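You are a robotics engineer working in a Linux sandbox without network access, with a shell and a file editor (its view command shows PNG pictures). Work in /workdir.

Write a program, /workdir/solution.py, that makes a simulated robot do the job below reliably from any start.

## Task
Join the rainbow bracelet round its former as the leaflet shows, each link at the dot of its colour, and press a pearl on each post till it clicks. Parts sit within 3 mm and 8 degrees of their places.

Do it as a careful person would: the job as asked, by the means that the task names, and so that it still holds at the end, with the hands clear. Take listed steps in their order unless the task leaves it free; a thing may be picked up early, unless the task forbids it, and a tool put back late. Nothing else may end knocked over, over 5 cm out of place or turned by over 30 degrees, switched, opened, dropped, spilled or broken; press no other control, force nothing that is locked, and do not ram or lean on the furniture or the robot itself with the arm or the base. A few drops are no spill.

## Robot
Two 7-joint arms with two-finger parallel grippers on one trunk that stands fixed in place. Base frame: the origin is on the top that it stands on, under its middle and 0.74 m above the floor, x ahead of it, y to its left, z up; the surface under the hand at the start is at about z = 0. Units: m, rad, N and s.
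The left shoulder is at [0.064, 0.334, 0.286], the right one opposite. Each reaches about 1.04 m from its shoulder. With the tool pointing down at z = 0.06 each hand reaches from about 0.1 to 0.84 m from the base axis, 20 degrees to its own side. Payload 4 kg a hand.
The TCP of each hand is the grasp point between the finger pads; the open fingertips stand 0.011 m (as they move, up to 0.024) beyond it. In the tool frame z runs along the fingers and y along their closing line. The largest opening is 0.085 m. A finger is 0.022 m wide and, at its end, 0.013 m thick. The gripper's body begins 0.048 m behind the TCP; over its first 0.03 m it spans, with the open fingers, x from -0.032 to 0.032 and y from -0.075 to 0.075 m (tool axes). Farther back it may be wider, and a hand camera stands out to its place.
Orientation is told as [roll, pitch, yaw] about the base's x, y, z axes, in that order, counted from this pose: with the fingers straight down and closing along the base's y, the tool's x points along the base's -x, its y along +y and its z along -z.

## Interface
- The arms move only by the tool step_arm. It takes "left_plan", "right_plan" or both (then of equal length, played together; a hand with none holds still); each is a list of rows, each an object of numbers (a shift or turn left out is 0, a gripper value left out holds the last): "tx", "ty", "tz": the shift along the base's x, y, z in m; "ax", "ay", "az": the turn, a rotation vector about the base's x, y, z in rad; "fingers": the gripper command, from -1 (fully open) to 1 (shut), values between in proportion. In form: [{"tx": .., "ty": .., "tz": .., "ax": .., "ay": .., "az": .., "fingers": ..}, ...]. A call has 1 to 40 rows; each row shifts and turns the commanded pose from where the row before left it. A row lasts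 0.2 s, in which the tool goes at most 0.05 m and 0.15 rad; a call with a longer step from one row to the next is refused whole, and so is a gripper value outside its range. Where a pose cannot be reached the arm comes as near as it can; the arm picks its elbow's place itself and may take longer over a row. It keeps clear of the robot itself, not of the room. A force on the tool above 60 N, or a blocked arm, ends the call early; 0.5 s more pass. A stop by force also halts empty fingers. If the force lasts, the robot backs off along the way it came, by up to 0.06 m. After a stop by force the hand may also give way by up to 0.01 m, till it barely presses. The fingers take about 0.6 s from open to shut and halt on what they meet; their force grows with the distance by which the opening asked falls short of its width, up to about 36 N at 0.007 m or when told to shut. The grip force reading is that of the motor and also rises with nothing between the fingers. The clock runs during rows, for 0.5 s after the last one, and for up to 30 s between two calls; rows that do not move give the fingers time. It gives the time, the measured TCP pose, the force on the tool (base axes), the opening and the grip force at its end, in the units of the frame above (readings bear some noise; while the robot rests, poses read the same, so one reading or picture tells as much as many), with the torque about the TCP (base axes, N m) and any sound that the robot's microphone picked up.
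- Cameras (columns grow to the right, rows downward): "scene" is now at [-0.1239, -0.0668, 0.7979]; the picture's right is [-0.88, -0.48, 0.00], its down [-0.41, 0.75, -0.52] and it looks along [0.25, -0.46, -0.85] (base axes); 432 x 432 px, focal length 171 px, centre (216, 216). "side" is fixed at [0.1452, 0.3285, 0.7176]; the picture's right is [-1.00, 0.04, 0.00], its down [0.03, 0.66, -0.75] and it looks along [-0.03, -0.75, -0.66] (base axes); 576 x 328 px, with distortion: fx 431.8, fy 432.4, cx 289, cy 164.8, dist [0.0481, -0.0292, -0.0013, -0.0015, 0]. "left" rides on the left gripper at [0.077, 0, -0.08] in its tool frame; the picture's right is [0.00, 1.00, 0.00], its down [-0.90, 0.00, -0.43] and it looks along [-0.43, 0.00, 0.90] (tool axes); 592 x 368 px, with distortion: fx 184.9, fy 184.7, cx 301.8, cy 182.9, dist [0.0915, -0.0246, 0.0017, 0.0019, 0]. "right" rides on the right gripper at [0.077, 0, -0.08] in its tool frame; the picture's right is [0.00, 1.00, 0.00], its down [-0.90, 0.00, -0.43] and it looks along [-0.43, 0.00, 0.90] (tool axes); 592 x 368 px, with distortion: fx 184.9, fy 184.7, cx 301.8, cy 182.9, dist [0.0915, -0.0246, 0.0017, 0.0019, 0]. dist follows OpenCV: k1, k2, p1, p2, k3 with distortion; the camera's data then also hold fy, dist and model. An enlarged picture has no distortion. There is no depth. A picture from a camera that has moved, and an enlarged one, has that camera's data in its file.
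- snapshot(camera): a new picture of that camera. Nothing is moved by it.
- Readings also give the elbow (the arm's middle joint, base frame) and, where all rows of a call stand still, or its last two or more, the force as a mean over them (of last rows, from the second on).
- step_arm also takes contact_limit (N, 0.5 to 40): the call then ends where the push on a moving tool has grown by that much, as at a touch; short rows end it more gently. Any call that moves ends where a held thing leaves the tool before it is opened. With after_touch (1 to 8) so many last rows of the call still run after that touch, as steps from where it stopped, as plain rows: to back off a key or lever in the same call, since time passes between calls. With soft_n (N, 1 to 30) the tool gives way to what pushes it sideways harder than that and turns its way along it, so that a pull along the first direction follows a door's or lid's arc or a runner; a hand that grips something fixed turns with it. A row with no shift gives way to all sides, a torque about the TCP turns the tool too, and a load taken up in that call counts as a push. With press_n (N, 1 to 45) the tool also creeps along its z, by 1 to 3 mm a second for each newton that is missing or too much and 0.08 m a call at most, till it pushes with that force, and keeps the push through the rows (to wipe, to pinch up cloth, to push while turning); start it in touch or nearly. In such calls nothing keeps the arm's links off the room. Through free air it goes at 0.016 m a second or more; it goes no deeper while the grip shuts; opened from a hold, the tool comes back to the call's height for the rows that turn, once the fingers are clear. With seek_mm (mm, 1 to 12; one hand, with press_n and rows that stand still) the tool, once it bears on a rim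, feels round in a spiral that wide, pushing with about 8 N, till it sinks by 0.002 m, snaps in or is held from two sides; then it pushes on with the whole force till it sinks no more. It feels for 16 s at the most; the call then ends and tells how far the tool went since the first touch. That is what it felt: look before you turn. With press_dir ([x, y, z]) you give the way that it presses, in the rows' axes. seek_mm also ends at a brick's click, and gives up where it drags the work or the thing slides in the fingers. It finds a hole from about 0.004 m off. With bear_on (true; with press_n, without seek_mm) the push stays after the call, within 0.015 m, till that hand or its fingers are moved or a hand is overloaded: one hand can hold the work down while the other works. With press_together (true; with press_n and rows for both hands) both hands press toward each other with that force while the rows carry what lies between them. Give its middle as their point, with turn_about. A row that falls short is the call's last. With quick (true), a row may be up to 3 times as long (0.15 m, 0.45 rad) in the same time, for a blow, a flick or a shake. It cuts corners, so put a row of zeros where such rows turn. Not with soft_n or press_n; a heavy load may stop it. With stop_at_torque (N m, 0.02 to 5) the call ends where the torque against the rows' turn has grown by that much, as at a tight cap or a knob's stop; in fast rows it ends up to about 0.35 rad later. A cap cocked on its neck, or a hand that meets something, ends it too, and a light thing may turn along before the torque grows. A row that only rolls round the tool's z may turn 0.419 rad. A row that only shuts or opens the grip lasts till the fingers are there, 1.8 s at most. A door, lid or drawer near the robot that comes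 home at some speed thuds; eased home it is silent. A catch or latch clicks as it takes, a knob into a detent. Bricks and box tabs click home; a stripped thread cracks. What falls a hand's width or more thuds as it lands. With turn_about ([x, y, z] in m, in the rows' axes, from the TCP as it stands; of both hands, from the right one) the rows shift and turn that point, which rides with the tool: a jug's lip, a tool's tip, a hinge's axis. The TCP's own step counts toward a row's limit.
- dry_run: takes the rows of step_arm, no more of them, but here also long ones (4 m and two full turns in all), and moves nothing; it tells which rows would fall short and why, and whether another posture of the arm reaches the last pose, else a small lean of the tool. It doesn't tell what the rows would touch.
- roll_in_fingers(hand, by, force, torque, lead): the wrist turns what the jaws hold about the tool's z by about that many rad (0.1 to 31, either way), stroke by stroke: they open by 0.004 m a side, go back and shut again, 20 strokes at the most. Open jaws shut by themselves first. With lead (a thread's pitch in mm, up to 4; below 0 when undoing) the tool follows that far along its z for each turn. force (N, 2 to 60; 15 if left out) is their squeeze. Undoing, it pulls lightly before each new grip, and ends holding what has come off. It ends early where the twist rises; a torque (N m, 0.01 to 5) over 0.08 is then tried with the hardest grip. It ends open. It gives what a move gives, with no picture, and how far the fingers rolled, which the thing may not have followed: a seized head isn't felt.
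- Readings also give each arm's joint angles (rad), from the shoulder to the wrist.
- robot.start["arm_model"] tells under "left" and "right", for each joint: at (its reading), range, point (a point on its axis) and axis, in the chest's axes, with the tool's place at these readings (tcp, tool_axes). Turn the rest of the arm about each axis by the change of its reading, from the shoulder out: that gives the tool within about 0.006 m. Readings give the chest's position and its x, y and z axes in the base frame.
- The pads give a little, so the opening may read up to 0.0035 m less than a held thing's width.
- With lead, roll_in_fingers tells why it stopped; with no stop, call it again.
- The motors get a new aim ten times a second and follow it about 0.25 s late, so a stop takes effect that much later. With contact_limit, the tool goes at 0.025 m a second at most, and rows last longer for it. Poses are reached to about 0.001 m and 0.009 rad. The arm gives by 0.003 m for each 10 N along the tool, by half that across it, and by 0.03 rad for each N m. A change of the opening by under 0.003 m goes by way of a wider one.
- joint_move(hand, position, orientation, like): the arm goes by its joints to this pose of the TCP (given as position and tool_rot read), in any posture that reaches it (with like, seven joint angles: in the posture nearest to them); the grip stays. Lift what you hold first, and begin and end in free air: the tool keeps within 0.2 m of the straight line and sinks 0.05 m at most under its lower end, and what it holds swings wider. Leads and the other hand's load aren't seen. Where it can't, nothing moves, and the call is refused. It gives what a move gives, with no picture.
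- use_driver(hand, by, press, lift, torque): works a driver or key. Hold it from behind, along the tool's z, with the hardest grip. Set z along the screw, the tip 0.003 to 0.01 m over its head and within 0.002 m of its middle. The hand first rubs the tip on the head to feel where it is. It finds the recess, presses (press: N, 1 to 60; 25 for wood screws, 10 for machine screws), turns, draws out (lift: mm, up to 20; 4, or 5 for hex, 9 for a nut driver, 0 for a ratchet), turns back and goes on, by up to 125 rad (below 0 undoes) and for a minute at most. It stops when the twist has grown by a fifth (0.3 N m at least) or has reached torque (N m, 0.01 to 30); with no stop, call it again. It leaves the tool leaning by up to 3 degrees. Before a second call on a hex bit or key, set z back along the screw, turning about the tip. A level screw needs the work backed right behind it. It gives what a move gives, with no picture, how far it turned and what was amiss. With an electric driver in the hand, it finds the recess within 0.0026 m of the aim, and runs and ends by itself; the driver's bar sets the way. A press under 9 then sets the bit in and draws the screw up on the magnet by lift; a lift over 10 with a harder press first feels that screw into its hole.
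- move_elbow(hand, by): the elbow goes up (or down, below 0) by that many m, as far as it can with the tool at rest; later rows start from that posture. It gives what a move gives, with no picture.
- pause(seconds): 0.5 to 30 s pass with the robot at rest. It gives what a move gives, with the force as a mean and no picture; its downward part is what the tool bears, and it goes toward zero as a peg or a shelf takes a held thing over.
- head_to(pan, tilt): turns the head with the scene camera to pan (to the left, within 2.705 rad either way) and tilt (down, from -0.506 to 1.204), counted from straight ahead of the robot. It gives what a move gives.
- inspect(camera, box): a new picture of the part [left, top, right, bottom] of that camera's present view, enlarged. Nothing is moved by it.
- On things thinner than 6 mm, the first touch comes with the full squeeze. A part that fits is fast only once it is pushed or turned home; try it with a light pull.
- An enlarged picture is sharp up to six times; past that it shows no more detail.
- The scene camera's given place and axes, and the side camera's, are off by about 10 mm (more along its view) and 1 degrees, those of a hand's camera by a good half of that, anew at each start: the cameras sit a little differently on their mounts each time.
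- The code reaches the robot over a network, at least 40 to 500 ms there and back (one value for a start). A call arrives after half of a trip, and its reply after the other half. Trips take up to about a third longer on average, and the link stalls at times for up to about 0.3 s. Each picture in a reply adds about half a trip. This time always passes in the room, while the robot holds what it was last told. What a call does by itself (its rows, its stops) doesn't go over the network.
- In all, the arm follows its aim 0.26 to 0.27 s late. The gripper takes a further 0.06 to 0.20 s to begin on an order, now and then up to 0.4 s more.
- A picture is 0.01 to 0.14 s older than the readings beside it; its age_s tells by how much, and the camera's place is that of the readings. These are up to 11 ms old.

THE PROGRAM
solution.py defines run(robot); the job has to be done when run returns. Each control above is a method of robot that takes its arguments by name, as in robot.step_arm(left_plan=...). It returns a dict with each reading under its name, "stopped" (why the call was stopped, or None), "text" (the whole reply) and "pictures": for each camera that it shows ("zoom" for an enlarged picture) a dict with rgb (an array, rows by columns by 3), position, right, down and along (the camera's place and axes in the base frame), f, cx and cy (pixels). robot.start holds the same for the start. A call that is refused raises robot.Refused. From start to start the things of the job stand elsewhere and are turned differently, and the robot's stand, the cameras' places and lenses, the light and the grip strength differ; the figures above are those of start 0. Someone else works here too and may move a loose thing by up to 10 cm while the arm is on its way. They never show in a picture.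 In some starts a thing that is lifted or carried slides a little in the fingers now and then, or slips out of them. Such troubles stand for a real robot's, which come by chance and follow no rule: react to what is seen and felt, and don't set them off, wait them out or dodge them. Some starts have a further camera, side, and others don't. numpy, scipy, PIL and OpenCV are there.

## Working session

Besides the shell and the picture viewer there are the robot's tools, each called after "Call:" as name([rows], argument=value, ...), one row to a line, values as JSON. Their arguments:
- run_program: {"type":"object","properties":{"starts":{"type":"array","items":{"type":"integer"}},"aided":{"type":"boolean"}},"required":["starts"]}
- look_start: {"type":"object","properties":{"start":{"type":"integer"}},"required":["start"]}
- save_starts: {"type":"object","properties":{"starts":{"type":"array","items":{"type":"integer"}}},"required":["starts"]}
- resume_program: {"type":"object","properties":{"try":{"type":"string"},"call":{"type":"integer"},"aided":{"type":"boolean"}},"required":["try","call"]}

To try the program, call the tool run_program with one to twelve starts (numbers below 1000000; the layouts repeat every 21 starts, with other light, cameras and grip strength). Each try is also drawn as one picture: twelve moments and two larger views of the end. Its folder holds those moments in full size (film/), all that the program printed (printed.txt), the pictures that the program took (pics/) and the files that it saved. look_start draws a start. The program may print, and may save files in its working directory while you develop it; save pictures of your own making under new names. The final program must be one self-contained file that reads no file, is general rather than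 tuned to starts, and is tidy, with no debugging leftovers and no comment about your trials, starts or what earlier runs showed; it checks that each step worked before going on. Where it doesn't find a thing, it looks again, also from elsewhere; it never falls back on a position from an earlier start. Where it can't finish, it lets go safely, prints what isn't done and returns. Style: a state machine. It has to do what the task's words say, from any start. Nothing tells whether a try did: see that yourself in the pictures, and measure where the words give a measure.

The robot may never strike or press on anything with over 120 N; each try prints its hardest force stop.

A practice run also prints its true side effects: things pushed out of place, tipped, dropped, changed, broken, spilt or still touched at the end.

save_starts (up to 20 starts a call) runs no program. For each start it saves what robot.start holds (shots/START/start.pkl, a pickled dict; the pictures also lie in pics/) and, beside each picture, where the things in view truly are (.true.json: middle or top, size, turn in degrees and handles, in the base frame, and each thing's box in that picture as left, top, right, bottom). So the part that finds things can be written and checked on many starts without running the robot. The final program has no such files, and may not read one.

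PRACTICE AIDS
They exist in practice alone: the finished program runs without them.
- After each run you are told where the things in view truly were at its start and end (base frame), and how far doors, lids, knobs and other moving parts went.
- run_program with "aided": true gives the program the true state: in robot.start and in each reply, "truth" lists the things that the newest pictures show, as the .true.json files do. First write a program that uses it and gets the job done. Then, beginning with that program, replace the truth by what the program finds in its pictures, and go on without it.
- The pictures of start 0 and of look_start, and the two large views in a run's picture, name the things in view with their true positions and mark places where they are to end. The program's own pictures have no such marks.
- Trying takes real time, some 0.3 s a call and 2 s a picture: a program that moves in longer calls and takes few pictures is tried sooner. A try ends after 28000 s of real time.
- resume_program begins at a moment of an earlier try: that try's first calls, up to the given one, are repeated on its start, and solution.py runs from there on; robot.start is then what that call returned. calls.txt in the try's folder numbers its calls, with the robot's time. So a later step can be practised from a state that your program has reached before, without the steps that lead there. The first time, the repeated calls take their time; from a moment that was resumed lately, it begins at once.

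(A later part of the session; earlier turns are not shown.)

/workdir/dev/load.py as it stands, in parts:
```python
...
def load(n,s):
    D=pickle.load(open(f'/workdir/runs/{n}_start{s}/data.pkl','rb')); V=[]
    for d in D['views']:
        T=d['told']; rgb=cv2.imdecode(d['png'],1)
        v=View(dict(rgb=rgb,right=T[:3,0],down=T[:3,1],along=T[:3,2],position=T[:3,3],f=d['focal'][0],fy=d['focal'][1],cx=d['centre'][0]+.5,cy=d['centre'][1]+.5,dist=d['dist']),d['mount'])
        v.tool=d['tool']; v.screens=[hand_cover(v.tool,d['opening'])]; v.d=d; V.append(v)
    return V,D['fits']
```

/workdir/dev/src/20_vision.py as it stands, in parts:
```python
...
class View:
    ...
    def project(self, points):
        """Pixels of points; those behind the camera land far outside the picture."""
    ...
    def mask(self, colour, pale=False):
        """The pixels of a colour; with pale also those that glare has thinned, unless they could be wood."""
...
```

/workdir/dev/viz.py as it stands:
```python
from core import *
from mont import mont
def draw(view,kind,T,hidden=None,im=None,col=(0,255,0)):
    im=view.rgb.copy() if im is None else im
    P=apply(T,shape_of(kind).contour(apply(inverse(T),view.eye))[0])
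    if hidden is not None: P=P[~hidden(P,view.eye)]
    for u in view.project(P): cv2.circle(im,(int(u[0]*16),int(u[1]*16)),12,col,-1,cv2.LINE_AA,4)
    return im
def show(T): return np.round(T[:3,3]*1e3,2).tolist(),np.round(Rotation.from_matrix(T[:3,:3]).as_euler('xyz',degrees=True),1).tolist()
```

View /workdir/my/a.png

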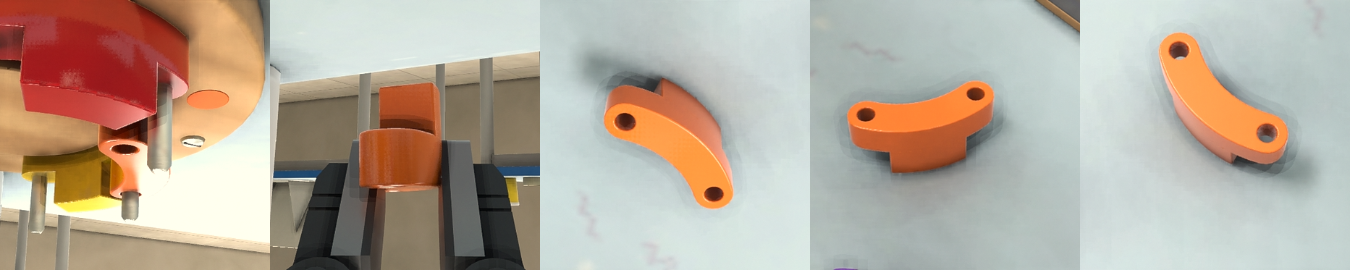

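```bash
cd /workdir; ls dev dev/src dev/hist runs | head -150
```

```text
dev:
__pycache__
brief.sh
brief2.sh
build.py
cal1.py
cal8.pkl
cal8b.pkl
cast.pkl
cast.py
cols.py
core.py
data.py
devtrace.py
diag.py
diag2.py
dims.py
dims2.py
e1.py
e2.py
e3.py
e4.py
e40.py
e41.py
e42.py
e5.py
ends.py
ex2.py
ex3.py
ex4.py
ex5.py
ex6.py
ex7.py
exp.py
fallen.py
fix_wrap.py
fix_wrap2.py
hist
ko.py
ko2.py
ko3.py
ko4.pkl
ko4.py
ko_all.pkl
lay.py
lib.py
load.py
mont.py
mv.py
off.py
plantest.py
plot.py
sheet.py
solution_trace.py
src
st.py
sub.py
t1.py
t10.py
t11.py
t12.py
t13.py
t14.py
t15.py
t16.py
t17.py
t18.py
t19.py
t2.py
t20.py
t21.py
t22.py
t23.py
t24.py
t25.py
t26.py
t27.py
t28.py
t29.py
t3.py
t30.py
t31.py
t32.py
t4.py
t40.py
t41.py
t42.py
t43.py
t44.py
t45.py
t46.py
t47.py
t48.py
t49.py
t5.py
t50.py
t51.py
t52.py
t53.py
t54.py
t55.py
t56.py
t57.py
t58.py
t59.py
t6.py
t60.py
t61.py
t62.py
t63.py
t64.py
t65.py
t66.py
t67.py
t7.py
t70.py
t71.py
t72.pkl
t72.py
t73.py
t74.py
t75.pkl
t75.py
t76.pkl
t76.py
t77.py
t78.pkl
t78.py
t79.pkl
t79.py
t8.py
t80.pkl
t80.py
t81.pkl
t81.py
t82.py
t9.py
unused.py
viz.py
wrap.py

dev/hist:
solution_032.py
solution_042.py
solution_043.py
solution_047.py
src_026
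src_029
src_031
src_037
```

```bash
cd /workdir; cat dev/load.py; sed -n 1,260p dev/src/20_vision.py
```

```text
from viz import *
import pickle
def load(n,s):
    D=pickle.load(open(f'/workdir/runs/{n}_start{s}/data.pkl','rb')); V=[]
    for d in D['views']:
        T=d['told']; rgb=cv2.imdecode(d['png'],1)
        v=View(dict(rgb=rgb,right=T[:3,0],down=T[:3,1],along=T[:3,2],position=T[:3,3],f=d['focal'][0],fy=d['focal'][1],cx=d['centre'][0]+.5,cy=d['centre'][1]+.5,dist=d['dist']),d['mount'])
        v.tool=d['tool']; v.screens=[hand_cover(v.tool,d['opening'])]; v.d=d; V.append(v)
    return V,D['fits']


# ---------------------------------------------------------------- pictures

def tint_of(rgb):
    """The logarithms of red over green and of blue over green."""
    return np.log(rgb[..., [0, 2]] / rgb[..., [1]])


class View:
    """A picture with its camera.

    The mount (shift, rotation vector) corrects the camera's told pose; the cast (a tint) is taken out of its colours.
    """

    def __init__(self, picture, mount=np.zeros(6), cast=np.zeros(2)):
        self.raw = np.ascontiguousarray(picture["rgb"])
        self.height, self.width = self.raw.shape[:2]
        left, _, right = np.linalg.svd(np.array([picture["right"], picture["down"], picture["along"]]).T)
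        self.told = pose(picture["position"], left @ right)
        self.focal = np.array([picture["f"], picture.get("fy") or picture["f"]])
        self.centre = np.array([picture["cx"], picture["cy"]]) - 0.5
        self.distortion = np.zeros(5) if picture.get("dist") is None else np.array(picture["dist"], float)
        self.tool = None
        self.screens = []  # Tests of which points the hand and its load hide.
        self.remount(mount)
        self.recolour(cast)

    def remount(self, mount):
        self.camera = self.told @ pose(mount[:3], rotation(mount[3:]))
        self.eye = self.camera[:3, 3]

    def recolour(self, cast):
        logs = np.array([cast[0], 0.0, cast[1]])
        self.rgb = np.minimum(self.raw * np.exp(logs.mean() - logs) + 0.5, 255).astype(np.uint8)
        self.cast, self._hsv, self._gradients = cast, None, None

    def balance(self, points, tint):
        """Correct the colours so that the surface on which most of these points lie has that tint."""
        pixels = self.project(points)
        pixels = pixels[self.contains(pixels) & ((points - self.eye) @ self.camera[:3, 2] > 0)]
        if len(pixels) >= 20:
            tints = tint_of(View.sample(cv2.GaussianBlur(self.raw.astype(np.float32), (0, 0), 0.8), pixels) + 1)
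            alike = norm(tints[:, None] - tints) < 0.06
            self.recolour(np.median(tints[alike[alike.sum(1).argmax()]], 0) - tint)

    def project(self, points):
        """Pixels of points; those behind the camera land far outside the picture."""
        local = (np.asarray(points) - self.eye) @ self.camera[:3, :3]
        ahead = local[..., 2] > 0.3 * norm(local)
        depth = np.where(ahead, local[..., 2], 1.0)
        x, y = local[..., 0] / depth, local[..., 1] / depth
        if self.distortion.any():
            k1, k2, p1, p2, k3 = self.distortion
            r2 = x * x + y * y
            ahead = ahead & (r2 < 4.0)
            gain = 1 + r2 * (k1 + r2 * (k2 + r2 * k3))
            x, y = x * gain + 2 * p1 * x * y + p2 * (r2 + 2 * x * x), y * gain + p1 * (r2 + 2 * y * y) + 2 * p2 * x * y
        return np.where(ahead[..., None], np.stack([x, y], -1) * self.focal + self.centre, -1e4)

    def rays(self, pixels):
        flat = (np.asarray(pixels, float).reshape(-1, 1, 2) - self.centre) / self.focal
        flat = cv2.undistortPoints(flat, np.eye(3), self.distortion).reshape(np.shape(pixels))
        return unit(np.concatenate([flat, np.ones_like(flat[..., :1])], -1)) @ self.camera[:3, :3].T

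    def on_plane(self, pixels, z):
        rays = self.rays(pixels)
        return self.eye + rays * ((z - self.eye[2]) / np.minimum(rays[..., 2], -0.02))[..., None]

    def off_sight(self, points, target):
        """How far points are from the line of sight to a target."""
        return norm(np.cross(points - self.eye, unit(target - self.eye)))

    def pixels_per_metre(self, point):
        return self.focal[0] / max((point - self.eye) @ self.camera[:3, 2], 0.02)

    def box_round(self, point, span):
        """The part of the picture round a point that shows about span metres from top to bottom."""
        size = np.array([self.width, self.height])
        half = size / 2 * np.clip(span * self.pixels_per_metre(point) / self.height, 1 / 6, 1)
        centre = np.clip(self.project(point), half, size - half)
        return np.round(np.r_[centre - half, centre + half]).astype(int).tolist()

    def contains(self, pixels, border=2):
        return ((pixels >= border) & (pixels < np.array([self.width, self.height]) - 1 - border)).all(-1)

    @staticmethod
    def sample(image, pixels):
        pixels = np.asarray(pixels, np.float32)
        if pixels.ndim == 2:
            return View.sample(image, pixels[None])[0]
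        return cv2.remap(image, pixels[..., 0], pixels[..., 1], cv2.INTER_LINEAR)

    @property
    def hsv(self):
        if self._hsv is None:
            smooth = cv2.GaussianBlur(self.rgb.astype(np.float32) / 255, (0, 0), 0.6)
            self._hsv = cv2.cvtColor(smooth, cv2.COLOR_RGB2HSV)
        return self._hsv

    def mask(self, colour, pale=False):
        """The pixels of a colour; with pale also those that glare has thinned, unless they could be wood."""
        first, last, saturation = HUES[colour]
        hue, sat, value = cv2.split(self.hsv)
        if pale:
            saturation = np.where((hue > 21) & (hue < 44), saturation, 0.7 * saturation)
        in_range = (hue - first) % 360 <= (last - first) % 360
        return (in_range & (sat > saturation) & (sat * value > 0.06)).astype(np.uint8)

    def edges(self, pixels, normals, reach):
        """Along each normal: the offsets tried, and the strength (0 to 1) of a like-directed edge at each."""
        if self._gradients is None:
            image = cv2.GaussianBlur(np.log(self.rgb.astype(np.float32) + 40), (0, 0), 1.0)
            self._gradients = [cv2.Sobel(image, cv2.CV_32F, dx, 1 - dx, scale=1 / 8) for dx in (1, 0)]
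        step = 0.5
        offsets = np.arange(-np.ceil(reach / step) - 1, np.ceil(reach / step) + 2) * step
        places = pixels[:, None] + normals[:, None] * offsets[:, None]
        gx, gy = (cv2.remap(g, *places.astype(np.float32).transpose(2, 0, 1), cv2.INTER_CUBIC) for g in self._gradients)
        nx, ny = normals.T[:, :, None, None]
        across, along = norm(gx * nx + gy * ny), norm(gy * nx - gx * ny)
        before, here, after = across[:, :-2], across[:, 1:-1], across[:, 2:]
        peak = (here > before) & (here >= after)
        fine = np.where(peak, 0.5 * (before - after) / np.minimum(before - 2 * here + after, -1e-9), 0)
        aligned = (here ** 2 / (here ** 2 + along[:, 1:-1] ** 2 + 1e-12)) ** 3
        return offsets[1:-1] + step * fine, peak * aligned * here ** 2 / (here ** 2 + 0.045 ** 2), places[:, 1:-1]


def match_edges(view, points, tangents, spread, allowed=None):
    """For model edge points: their pixels, normals, the offset to the nearest edge seen, and its weight."""
    pixels = view.project(points)
    direction = view.project(points + 0.1 * MM * tangents) - pixels
    normals = unit(direction[:, ::-1] * [1, -1])
    offsets, strength, places = view.edges(pixels, normals, 2.5 * spread)
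    if allowed is not None:
        strength = strength * allowed(places)
    likelihood = strength * np.exp(-0.5 * (offsets / spread) ** 2)
    total = likelihood.sum(1)
    sharp = likelihood ** 2
    usable = view.contains(pixels) & (norm(direction) > 0.02 * MM * view.pixels_per_metre(points.mean(0)))
    return pixels, normals, (sharp * offsets).sum(1) / (sharp.sum(1) + 1e-12), usable * total / (total + 0.25), usable


Fit = namedtuple("Fit", "pose score")
# How far from the model's edges (mm) the picture's edges are sought, round by round.
WIDEST_SEARCH = (2.5, 1.5, 1.0, 0.7, 0.5, 0.35, 0.25, 0.18, 0.18)
WIDE_SEARCH, NARROW_SEARCH = WIDEST_SEARCH[1:], WIDEST_SEARCH[4:]
# How far a part may be from a first guess: three shifts in mm and three turns in degrees.
ON_LEVEL_GROUND, AT_KNOWN_TILT, ANYHOW = (3, 3, 0.3, 0.4, 0.4, 10), (3, 3, 3, 0.5, 0.5, 15), (4, 4, 4, 15, 15, 15)
IN_SEAT, ON_PINS, ACROSS_SIGHT = (1, 1, 0.6, 1.5, 1.5, 2), (0.5, 0.5, 0.2, 0.2, 0.2, 1.5), (3, 0.5, 0.3, 0.5, 0.5, 0.5)
IN_FINGERS, TWISTED, SLID = (0.6, 0.3, 0.6, 1, 1.5, 1), (1.5, 0.5, 0.3, 6, 1.5, 6), (2, 0.5, 2, 4, 8, 4)
# The least scores of fits. Of a link: in the bracelet, looked at closely, seen in passing, and beyond doubt.
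SEATED_FIT, CLOSE_FIT, LINK_FIT, SURE_FIT = 0.33, 0.45, 0.55, 0.62
# Of a pearl: in the bracelet, looked at closely, and standing beyond doubt.
SEATED_PEARL_FIT, PEARL_FIT, STANDING_FIT = 0.6, 0.7, 0.85


def best_fit(fits):
    return max(fits, key=lambda fit: fit.score, default=Fit(None, 0.0))


def fit_shape(views, kind, start, freedom, spreads=WIDE_SEARCH, others=(), axes=np.eye(3)):
    """Fit a part's edges to the pictures.

    freedom: how far the part may be from start, as three shifts (mm) and three turns (degrees) along
    the axes. others: parts that may stand before it. The score is the share of the part's edges that
    are seen where the fitted pose puts them; a pearl also has to be white.
    """
    shape, current = shape_of(kind), start.copy()
    stiffness = np.diag(1 / (np.array(freedom) * np.repeat([MM, DEG], 3))) @ np.kron(np.eye(2), axes.T)
    nearby = [None if kind == "pearl"
              else cv2.dilate(view.mask(kind, pale=True), np.ones((7, 7), np.uint8)).astype(np.float32)
              for view in views]
    score = 0.0
    for spread in spreads:
        outlines = []
        for view in views:
            points, tangents, coloured = shape.contour(apply(inverse(current), view.eye))
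            keep = np.ones(len(points), bool)
            for hides in view.screens + [other.hides for other in others]:
                keep &= ~hides(apply(current, points), view.eye)
            outlines.append((points[keep], tangents[keep], coloured[keep]))
        for _ in range(2):
            middle = apply(current, shape.middle)
            drift = np.r_[middle - apply(start, shape.middle), difference(start, current)[1]]
            rows, wanted, found, sought = [stiffness], [-stiffness @ drift], 0.0, 0
            for view, near, (points, tangents, coloured) in zip(views, nearby, outlines):
                if len(points) < 6:
                    continue
                points = apply(current, points)
                width = max(spread * MM * view.pixels_per_metre(middle), 0.9)
                allowed = None if near is None else (
                    lambda places: np.where(coloured[:, None], 0.15 + 0.85 * View.sample(near, places), 1.0))
                pixels, normals, offsets, weights, usable = match_edges(
                    view, points, tangents @ current[:3, :3].T, width, allowed)
                slope = np.stack([((view.project(points + 0.1 * MM * axis) - pixels) * normals).sum(1)
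                                  for axis in np.eye(3)], 1) / (0.1 * MM)
                scale = np.sqrt(weights) / (1.5 * width)
                rows.append(np.hstack([slope, np.cross(points - middle, slope)]) * scale[:, None])
                wanted.append(offsets * scale)
                found, sought = found + weights.sum() / 0.8, sought + usable.sum()
            step = np.linalg.lstsq(np.vstack(rows), np.concatenate(wanted), rcond=None)[0]
            current = shift(*(middle + step[:3])) @ turn(*step[3:]) @ shift(*-middle) @ current
            score = found / max(sought, 20)
    if shape is PEARL:
        inner = [view.project(apply(current, 0.7 * points + 0.3 * shape.middle))
                 for view, (points, _, _) in zip(views, outlines)]
        white = [View.sample(view.hsv[..., 1], pixels) < 0.35 for view, pixels in zip(views, inner) if len(pixels)]
        score *= min(np.concatenate(white).mean() / 0.6, 1) if white else 0
    return Fit(current, score)


def silhouette(view, pieces, part_pose):
    image = np.zeros((view.height, view.width), np.uint8)
    pixels = np.round(view.project(apply(part_pose, np.concatenate(pieces))) * 4).astype(np.int32)
    for corners in np.split(pixels, np.cumsum([len(piece) for piece in pieces])[:-1]):
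        cv2.fillConvexPoly(image, cv2.convexHull(corners), 1, shift=2)
    return image


def blobs(mask, least=3):
    """Connected patches of a mask: centre, area and the patch's own mask."""
    count, labels, stats, centres = cv2.connectedComponentsWithStats(mask)
    return [(centres[k], stats[k, cv2.CC_STAT_AREA], labels == k) for k in range(1, count)
            if stats[k, cv2.CC_STAT_AREA] >= least]


def plane_area(view, pixel, z):
    """The area of the level plane z that one pixel covers."""
    a, b, c = view.on_plane(pixel + np.array([[0, 0], [1, 0], [0, 1]]), z)
    return norm(np.cross(b - a, c - a))


# ---------------------------------------------------------------- the former

def find_former(view, z=DISC_HEIGHT):
    """The former's pose from its coloured dots, with the pixels of those seen; None if it isn't seen."""
    spots = []
    for index, colour in enumerate(RING_COLOURS):
        for centre, area, _ in blobs(view.mask(colour), 6):
            if 0.4 < area * plane_area(view, centre, z) / (np.pi * DOT_RADIUS ** 2) < 1.7:
                spots.append((index, centre, view.on_plane(centre, z)))
    wood, best, best_count = view.mask("wood").astype(np.float32), None, 2
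    model = dot_places(np.eye(4))
    for (i, _, a), (j, _, b) in itertools.combinations(spots, 2):
        if i == j or abs(norm(b - a) / norm(model[j] - model[i]) - 1) > 0.15:
            continue
        guess = turn(z=bearing(b - a) - bearing(model[j] - model[i]))
        guess[:3, 3] = (a + b) / 2 - apply(guess, (model[i] + model[j]) / 2)
        places = dot_places(guess)
        seen = {k: centre for k, centre, place in spots if norm(place - places[k]) < 7 * MM}
        face = apply(guess, polar(DOT_RING, (30 + 60 * np.arange(6)) * DEG + 12 * DEG))
        if len(seen) > best_count and View.sample(wood, view.project(np.vstack([face, guess[:3, 3]]))).mean() > 0.4:
            best, best_count = (guess, seen), len(seen)
    return best


def balance_on_former(view, centre):
    """As find_former, once the colours have been balanced on the wood of the former, which is about at that centre."""
    found = find_former(view)
    face = polar(np.linspace(5 * MM, DOT_RING, 8)[:, None], np.arange(24) * 15 * DEG).reshape(-1, 3)
```

```bash
cd /workdir; grep -n "^def \|^class \|^    def " dev/src/22_finding.py dev/src/55_lookout.py; tail -60 runs/051_start214/log.txt
```

```text
dev/src/22_finding.py:5:def spot_former(view):
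dev/src/22_finding.py:15:def table_mask(view, centre):
dev/src/22_finding.py:27:def find_leaflet(views, centre):
dev/src/22_finding.py:29:    def on_sheet(across, up):
dev/src/22_finding.py:34:    def outline(inset):
dev/src/22_finding.py:39:    def score(guesses, blur):
dev/src/22_finding.py:65:def spot_links(view, colour):
dev/src/22_finding.py:74:def spot_pearls(view):
dev/src/22_finding.py:95:def hole_evidence(views, place):
dev/src/22_finding.py:106:def pearl_at(middle, yaw=0.0, slant=0.0):
dev/src/22_finding.py:110:def fit_pearl(views, middle, others=()):
dev/src/22_finding.py:112:    def fit_at(place, spreads):
dev/src/22_finding.py:124:def link_patch(view, colour, point):
dev/src/22_finding.py:138:def leaning_guesses(views, colour, middle):
dev/src/22_finding.py:157:def link_guesses(view, colour, point, floor):
dev/src/22_finding.py:180:def fit_link(views, colour, expected, floors, others=()):
dev/src/55_lookout.py:5:def pearl_stands(view, fit):
dev/src/55_lookout.py:11:def mismatch(part, place):
dev/src/55_lookout.py:18:class Lookout:
dev/src/55_lookout.py:21:    def __init__(self, robot, scene, planner):
dev/src/55_lookout.py:24:    def head_view(self):
dev/src/55_lookout.py:32:    def scan_for_former(self):
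dev/src/55_lookout.py:41:    def views_round(self, hand, target, distances, radius, slant=0.0, taken=()):
dev/src/55_lookout.py:51:    def calibrate(self, hand, centre):
dev/src/55_lookout.py:77:    def search(self, hand, wanted):
dev/src/55_lookout.py:98:    def spots(self, hand, view, kind):
dev/src/55_lookout.py:109:    def survey(self, hand, spare_spots):
dev/src/55_lookout.py:127:    def note_bare_table(self, view):
dev/src/55_lookout.py:134:    def identify(self, view, kind, point):
dev/src/55_lookout.py:153:    def examine(self, hand, part, expected):
dev/src/55_lookout.py:180:    def find_again(self, hand, part):
dev/src/55_lookout.py:192:    def find_in_fingers(self, hand, part, held):
dev/src/55_lookout.py:215:    def measure_seated(self, views, parts, freedom):
 555.6 c259   calibrated [ 2.5 -3.5 -7.3 -8.9 -7.1 -0.4] (156.6 -268.6 12.5 | 0.0 0.0 44.8) 0.15
 555.6 c259 CHOOSE r orange link
 555.6 c259   plan right seat w48 tilt 0 lean 50 drop 12 cost 1.89 0.2s
 555.6 c259 APPROACH r orange link
 564.0 c264   again (183.2 -411.1 -0.1 | 0.1 -0.2 16.5) was (184.0 -410.4 0.9 | 0.5 -0.3 16.8) v87 [0.91]
 564.0 c264 PICK r orange link
 567.5 c265   feel 4.0 reached True off [0.1 0.5 0.5] [-0.1 -0.1 -0.2] F [-0.1  0.2  0.8] open 56.3
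 569.0 c266   gripped 48.2
 571.5 c267 CARRY r orange link
 575.1 c269 ALIGN r orange link
 576.4 c271   in fingers moved [0.2 0.1 0.2] [-0.1  0.9 -0.2] open 48.2 v88 [0.90 0.90 0.90]
 576.4 c272   ring re? 0.0/0.0 ye 0.4/0.0 bl 0.2/-0.1 [89] 0.12 0.80 0.62 0.2s
 576.4 c272 SET_DOWN r orange link
 581.6 c273   feel 4.0 reached True off [-0.3 -0.2 -0. ] [ 0.1  0.1 -0.1] F [-0.1 -0.1  0.3] open 48.2
 581.6 c273 RELEASE r orange link
 585.6 c275 INSPECT r orange link
 586.8 c277   ring re? 0.0/0.0 or 1.0/0.1 ye 0.6/0.0 bl 0.4/-0.1 [90] 0.19 0.84 0.83 0.76 0.2s
 586.8 c277 INSPECT_CLOSELY r orange link
 607.0 c286   ring re? 0.0/0.0 or 0.8/0.3 ye 0.6/-0.1 bl 0.3/-0.3 [91, 92] 0.29 0.86 0.78 0.69 0.4s
 607.0 c286 CHOOSE r orange link
 607.0 c286 SEARCH r red link
 615.8 c292   identify green (42.5 -83.8 0.0 | 0.2 -0.2 -147.8) True v94 [0.85 0.85] []
 615.8 c293   identify purple (271.8 -484.5 0.1 | 0.2 0.0 56.6) True v95 [0.84 0.84] []
 615.8 c294   identify pearl (235.1 -194.7 5.2 | 0.0 -0.0 -0.0) True v96 [0.98] []
 615.8 c295   identify pearl (267.7 -232.8 5.2 | 0.0 -0.1 0.0) True v97 [0.98] []
 615.8 c296   identify pearl (300.2 -270.8 5.2 | -0.0 -0.1 0.0) True v98 [0.97] []
 615.8 c297   identify pearl (202.4 -156.6 5.2 | 0.1 -0.0 -0.0) True v99 [0.98] []
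 615.8 c298   identify pearl (332.9 -308.8 5.2 | -0.0 -0.1 -0.0) True v100 [0.96] []
 615.8 c299   identify pearl (365.3 -346.9 5.2 | -0.0 -0.0 0.0) True v101 [0.89] []
 630.5 c304   identify red (189.3 -241.0 12.5 | -0.1 -0.0 45.8) False v103 [0.76 0.31] []
 673.4 c320   examine red [ 191. -239.   23.] (189.1 -240.6 12.6 | -0.1 -0.3 46.1) tilt 0 best 0.71 v107 [] 13.1s
 673.4 c320 CHOOSE r red link
 673.4 c320 UNCOVER r red link
 673.4 c320 APPROACH r red link
 699.7 c325   again (187.2 -276.3 12.8 | 0.2 0.3 -17.1) was (186.9 -276.6 12.6 | 0.5 0.7 -17.1) v108 [0.65]
 699.7 c325 PICK r red link
 703.4 c326   feel 4.0 reached True off [-0.3 -0.4 -0.7] [ 0.1 -0.  -0.3] F [0.7 0.4 0.1] open 22.3
 705.1 c327   gripped 13.9
 707.5 c328 CARRY r red link
 712.5 c330 ALIGN r red link
 713.8 c332   in fingers moved [-1.  -0.7  1.4] [2.9 1.1 1.5] open 13.9 v109 [0.79 0.83 0.84]
 713.8 c332 SET_DOWN r red link
 719.7 c333   feel 4.0 reached False off [-0.3 -0.2  3.8] [-0.1  0.2  0.1] F [ 0.3 -0.4  1.5] open 13.9
 719.7 c333 RELEASE r red link
 724.0 c335 EXAMINE r red link
 745.9 c346   examine orange [ 277. -409.   11.] None tilt False best 0.3 v112 [] 9.2s
 745.9 c346 SEARCH r red link
 762.8 c352   identify orange (190.1 -281.5 23.5 | -33.8 82.0 -27.2) False v114 [0.05 0.04 0.06 0.03 0.04 0.06 0.07 0.08] []
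 762.8 c353   identify orange (276.4 -406.5 -1.8 | -5.5 -7.1 -90.6) False v115 [0.31 0.25 0.31 0.30 0.20 0.17 0.25 0.20] []
 762.8 c354   identify green (42.4 -84.1 0.0 | 0.2 -0.3 -147.7) True v116 [0.85 0.85] []
 762.8 c355   identify purple (271.8 -485.2 0.1 | 0.2 0.0 56.6) True v117 [0.85 0.85] []
 762.8 c356   identify pearl (235.1 -195.1 5.2 | 0.0 -0.0 0.0) True v118 [0.98] []
 762.8 c357   identify pearl (202.5 -157.0 5.2 | 0.1 -0.0 0.0) True v119 [0.98] []
 762.8 c358   identify pearl (267.7 -233.2 5.2 | 0.0 -0.1 -0.0) True v120 [0.98] []
 762.8 c359   identify pearl (300.2 -271.3 5.2 | -0.0 -0.1 -0.0) True v121 [0.97] []
 762.8 c360   identify pearl (365.4 -347.5 5.2 | -0.0 -0.0 -0.0) True v122 [0.92] []
 762.8 c361   identify pearl (332.9 -309.3 5.2 | -0.0 -0.1 0.0) True v123 [0.95] []
 780.1 c366   identify red (189.2 -240.8 12.5 | -0.0 -0.0 45.9) False v125 [0.76 0.29] []
 780.1 c367   identify orange (277.2 -407.2 0.0 | 0.1 -0.1 -75.5) True v126 [0.88 0.49] []
 802.5 c376 END
```

```bash
cd /workdir; sed -n 120,215p dev/src/22_finding.py; sed -n 130,192p dev/src/55_lookout.py; grep -n "HUES" -A4 dev/src/10_base.py
```

```text
    place, score = max(ends + sides, key=lambda fit: fit.score + 0.03 * any(fit is end for end in ends))
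    return Fit(pearl_at(apply(place, PEARL.middle), bearing(place[:3, 2]), tilt(place)), score)


def link_patch(view, colour, point):
    """The patch of a link's colour near a point, with the glare on it: centre, area and mask; None if there is none."""
    value, own = view.hsv[..., 2], view.mask(colour, pale=True)
    scale = MM * view.pixels_per_metre(point)
    near = cv2.circle(np.zeros_like(own), np.round(view.project(point)).astype(int).tolist(), int(45 * scale), 1, -1)
    bright = (value > 1.12 * np.median(value)) & (sum(view.mask(other) for other in HUES) == 0)
    _, labels, stats, _ = cv2.connectedComponentsWithStats(bright.astype(np.uint8))
    glare = bright & (stats[labels, cv2.CC_STAT_AREA] < 750 * scale ** 2)
    whole = cv2.morphologyEx((own | glare) & near, cv2.MORPH_CLOSE, np.ones((5, 5), np.uint8))
    fringe = cv2.getStructuringElement(cv2.MORPH_ELLIPSE, (2 * int(1.8 * scale) + 1,) * 2)
    patches = blobs(cv2.morphologyEx(whole, cv2.MORPH_OPEN, fringe), 30)
    return max((patch for patch in patches if own[patch[2]].any()), key=lambda patch: own[patch[2]].sum(), default=None)


def leaning_guesses(views, colour, middle):
    """Poses of a link near that middle, however it may lean, whose outlines match its patches in all views best."""
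    shape = shape_of(colour)
    patches = [(view, *patch) for view in views for patch in [link_patch(view, colour, middle)] if patch]
    if len(patches) < 2:
        return []
    across = np.vstack([np.eye(3) - np.outer(ray, ray) for view, centre, _, _ in patches
                        for ray in [view.rays(centre)]])
    feet = np.concatenate([across[3 * k:3 * k + 3] @ view.eye for k, (view, *_) in enumerate(patches)])
    middle = np.linalg.lstsq(np.vstack([across, 0.1 * np.eye(3)]), np.r_[feet, 0.1 * middle], rcond=None)[0]
    matches, bulk = [], np.concatenate(shape.coloured_pieces).mean(0)
    for yaw, pitch, roll in itertools.product(np.arange(0, 360, 15), (0, -18, 18, -36, 36), np.arange(0, 360, 30)):
        place = shift(*middle) @ turn(z=yaw * DEG) @ turn(x=pitch * DEG) @ turn(y=roll * DEG) @ shift(*-bulk)
        outlines = [silhouette(view, shape.coloured_pieces, place) for view, *_ in patches]
        matches.append((sum(cv2.countNonZero(outline & patch) / cv2.countNonZero(outline | patch)
                            for outline, (*_, patch) in zip(outlines, patches)), place))
    return [place for _, place in sorted(matches, key=lambda match: -match[0])[:14]]


def link_guesses(view, colour, point, floor):
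    """Poses of a link near a point whose outlines match its patch best: two upright ones, then some fallen ones."""
    shape, found = shape_of(colour), link_patch(view, colour, point)
    if found is None:
        return []
    centre, area, patch = found
    guesses = []
    for roll in shape.resting_rolls:
        matches = []
        for yaw in np.arange(24) * 15 * DEG:
            place = resting(shape, turn(z=yaw) @ turn(y=roll), floor)
            middle = apply(place, shape.middle)
            place = shift(*view.on_plane(centre, middle[2]) - middle) @ place
            outline = cv2.moments(silhouette(view, shape.coloured_pieces, place))
            if outline["m00"]:
                seen_at = np.array([outline["m10"], outline["m01"]]) / outline["m00"]
                place = shift(*view.on_plane(centre, middle[2]) - view.on_plane(seen_at, middle[2])) @ place
                common = cv2.countNonZero(silhouette(view, shape.coloured_pieces, place) & patch)
                matches.append((common / (area + outline["m00"] - common), place))
        guesses += [place for _, place in sorted(matches, key=lambda match: -match[0])[:2]]
    return guesses


def fit_link(views, colour, expected, floors, others=()):
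    """The best fit of a link near where it is expected: as expected, at rest on one of the floors, or leaning."""
    middle = apply(expected, shape_of(colour).middle)
    guesses = [expected] + [guess for floor in floors for guess in link_guesses(views[0], colour, middle, floor)]
    fits = sorted((fit_shape(views, colour, guess, AT_KNOWN_TILT, WIDEST_SEARCH, others) for guess in guesses),
                  key=lambda fit: -fit.score)[:3]
    fits += [fit_shape(views, colour, fit.pose, ANYHOW, WIDE_SEARCH[1:], others) for fit in fits]
    fits += [fit_shape(views, colour, guess, ANYHOW, WIDEST_SEARCH, others)
             for guess in leaning_guesses(views, colour, middle)]
    return best_fit(fits)
        round_about = np.vstack([polar(radius, np.arange(12) * 30 * DEG) for radius in (0.01, 0.03, 0.05)])
        bare = View.sample(table, view.project(spots[:, None] + round_about)).mean(1) > 0.97
        scene.bare_table = np.vstack([scene.bare_table, spots[bare]])

    def identify(self, view, kind, point):
        """The fit of a part that is seen near a point, and whether it plainly stands upright: on the table, a
        pearl on the felt."""
        scene = self.scene
        aside = norm((point - scene.centre)[:2]) > DISC_RADIUS + 0.01
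        if kind == "pearl":
            white, ground = (View.sample(view.hsv[..., 2], view.project(centre + polar(radius, YAWS)))
                             for centre, radius in ((point, 4 * MM), (point * [1, 1, 0], 14 * MM)))
            on_felt = aside and np.median(ground) < 0.55 * np.median(white)
            floor = scene.table + (FELT_HEIGHT * on_felt if aside else DISC_HEIGHT)
            fit = fit_shape([view], kind, pearl_at(view.on_plane(view.project(point), floor + PEARL.middle[2])),
                            ON_LEVEL_GROUND)
            return fit, on_felt and pearl_stands(view, fit)
        guesses = link_guesses(view, kind, point, scene.table + DISC_HEIGHT * (not aside))
        upright = best_fit(fit_shape([view], kind, guess, ON_LEVEL_GROUND) for guess in guesses[:2])
        if upright.score > SURE_FIT:
            return upright, aside
        return best_fit(fit_shape([view], kind, guess, ANYHOW) for guess in guesses), False

    def examine(self, hand, part, expected):
        """Find out from above and two sides how a part lies near a pose; if it isn't there, its place is unknown."""
        scene, part.pose, part.examined = self.scene, None, True
        point = centre = apply(expected, part.shape.middle)
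        views = [hand.look(point, 0.08) for _ in self.views_round(hand, point, (0.2,), 0.02)]
        spots = self.spots(hand, views[0], part.kind)[:6] if views else []
        if not spots:
            return
        pixel = views[0].project(min(spots, key=lambda spot: views[0].off_sight(point, spot)))
        line = np.array([views[0].on_plane(pixel, scene.table + z) for z in np.arange(5, 45) * MM])
        point = line[np.abs(line[:, 2] - point[2]).argmin()]
        views += [hand.look(point, 0.08)
                  for _ in self.views_round(hand, point, (0.2, 0.2), 0.02, 42 * DEG, [hand.pose])]
        misses = [np.min([np.full(len(line), 6 * MM)]
                         + [view.off_sight(line, spot) for spot in self.spots(hand, view, part.kind)[:8]], 0)
                  for view in views[1:]]
        middle = line[(sum(misses) + 0.02 * norm(line - point)).argmin()]
        on_former = norm((middle - scene.centre)[:2]) < DISC_RADIUS + 0.01
        floors = scene.table + np.array([0, DISC_HEIGHT, DISC_HEIGHT + BOSS_HEIGHT] if on_former else [0, FELT_HEIGHT])
        if part.shape is PEARL:
            fit = fit_pearl(views, middle, scene.known_parts)
        else:
            fit = fit_link(views, part.kind, shift(*middle - centre) @ expected, floors, scene.known_parts)
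        if fit.score > (PEARL_FIT if part.shape is PEARL else CLOSE_FIT) and scene.has_room(part.shape, fit.pose):
            sunk = floors - apply(fit.pose, part.shape.corners)[:, 2].min()
            part.pose = shift(z=sunk[sunk < 2.5 * MM].max(initial=0)) @ fit.pose

    def find_again(self, hand, part):
        """The part's pose, as seen from right over it; None if it no longer lies there as it did."""
        view = hand.look(part.middle, 0.07)
        others = [other for other in self.scene.known_parts if other is not part]
        freedom = (3, 3, 0.3, 0.4, 0.4, 0.1) if part.shape is PEARL else ON_LEVEL_GROUND
        fit = fit_shape([view], part.kind, part.pose, freedom, WIDEST_SEARCH, others)
        if part.examined:
            found = fit.score > (LINK_FIT if part.shape is PEARL else CLOSE_FIT)
        else:
            found = pearl_stands(view, fit) if part.shape is PEARL else fit.score > LINK_FIT
        return fit.pose if found else None

    def find_in_fingers(self, hand, part, held):
40:HUES = {"red": (340, 9, 0.42), "orange": (10, 25, 0.56), "yellow": (39, 62, 0.40), "green": (95, 165, 0.27),
41-        "blue": (216, 242, 0.36), "purple": (248, 300, 0.26), "wood": (20, 40, 0.32)}
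42-WOOD_TINT, ARM_TINT = np.array([0.27, -0.42]), np.array([0.01, -0.02])
43-
44-
```

```bash
cd /workdir/dev; cat > t83.py <<'E'
from load import *
V,F=load('051',214)
ims=[]
for i in (110,111,112,115,126):
    v=V[i]; p=np.array([.277,-.407,.011])
    px=v.project(p).astype(int)
    m=v.mask('orange'); mp=v.mask('orange',pale=True); my=v.mask('yellow')
    print(i,px,v.hsv[px[1]-2:px[1]+3,px[0]-2:px[0]+3].reshape(-1,3).mean(0),m.sum(),mp.sum(),my.sum())
    a=v.rgb.copy(); b=a.copy(); b[m>0]=(255,0,255); b[my>0]=(0,0,255)
    ims.append(np.vstack([a,b]))
im=np.hstack([cv2.resize(i,None,fx=.6,fy=.6) for i in ims])
cv2.imwrite('/workdir/my/a.png',im[...,::-1])
E
python3 t83.py
```

```text
110 [293 193] [27.940462   0.7080001  1.       ] 6046 7760 0
111 [261 175] [23.347307    0.780751    0.99999446] 15499 15868 0
112 [300 144] [27.762877    0.68176275  1.        ] 1388 4406 0
115 [292 183] [14.340216    0.56566316  0.6431253 ] 1297 2173 0
126 [301 188] [15.80886     0.67327607  0.60518146] 3956 4201 0
```

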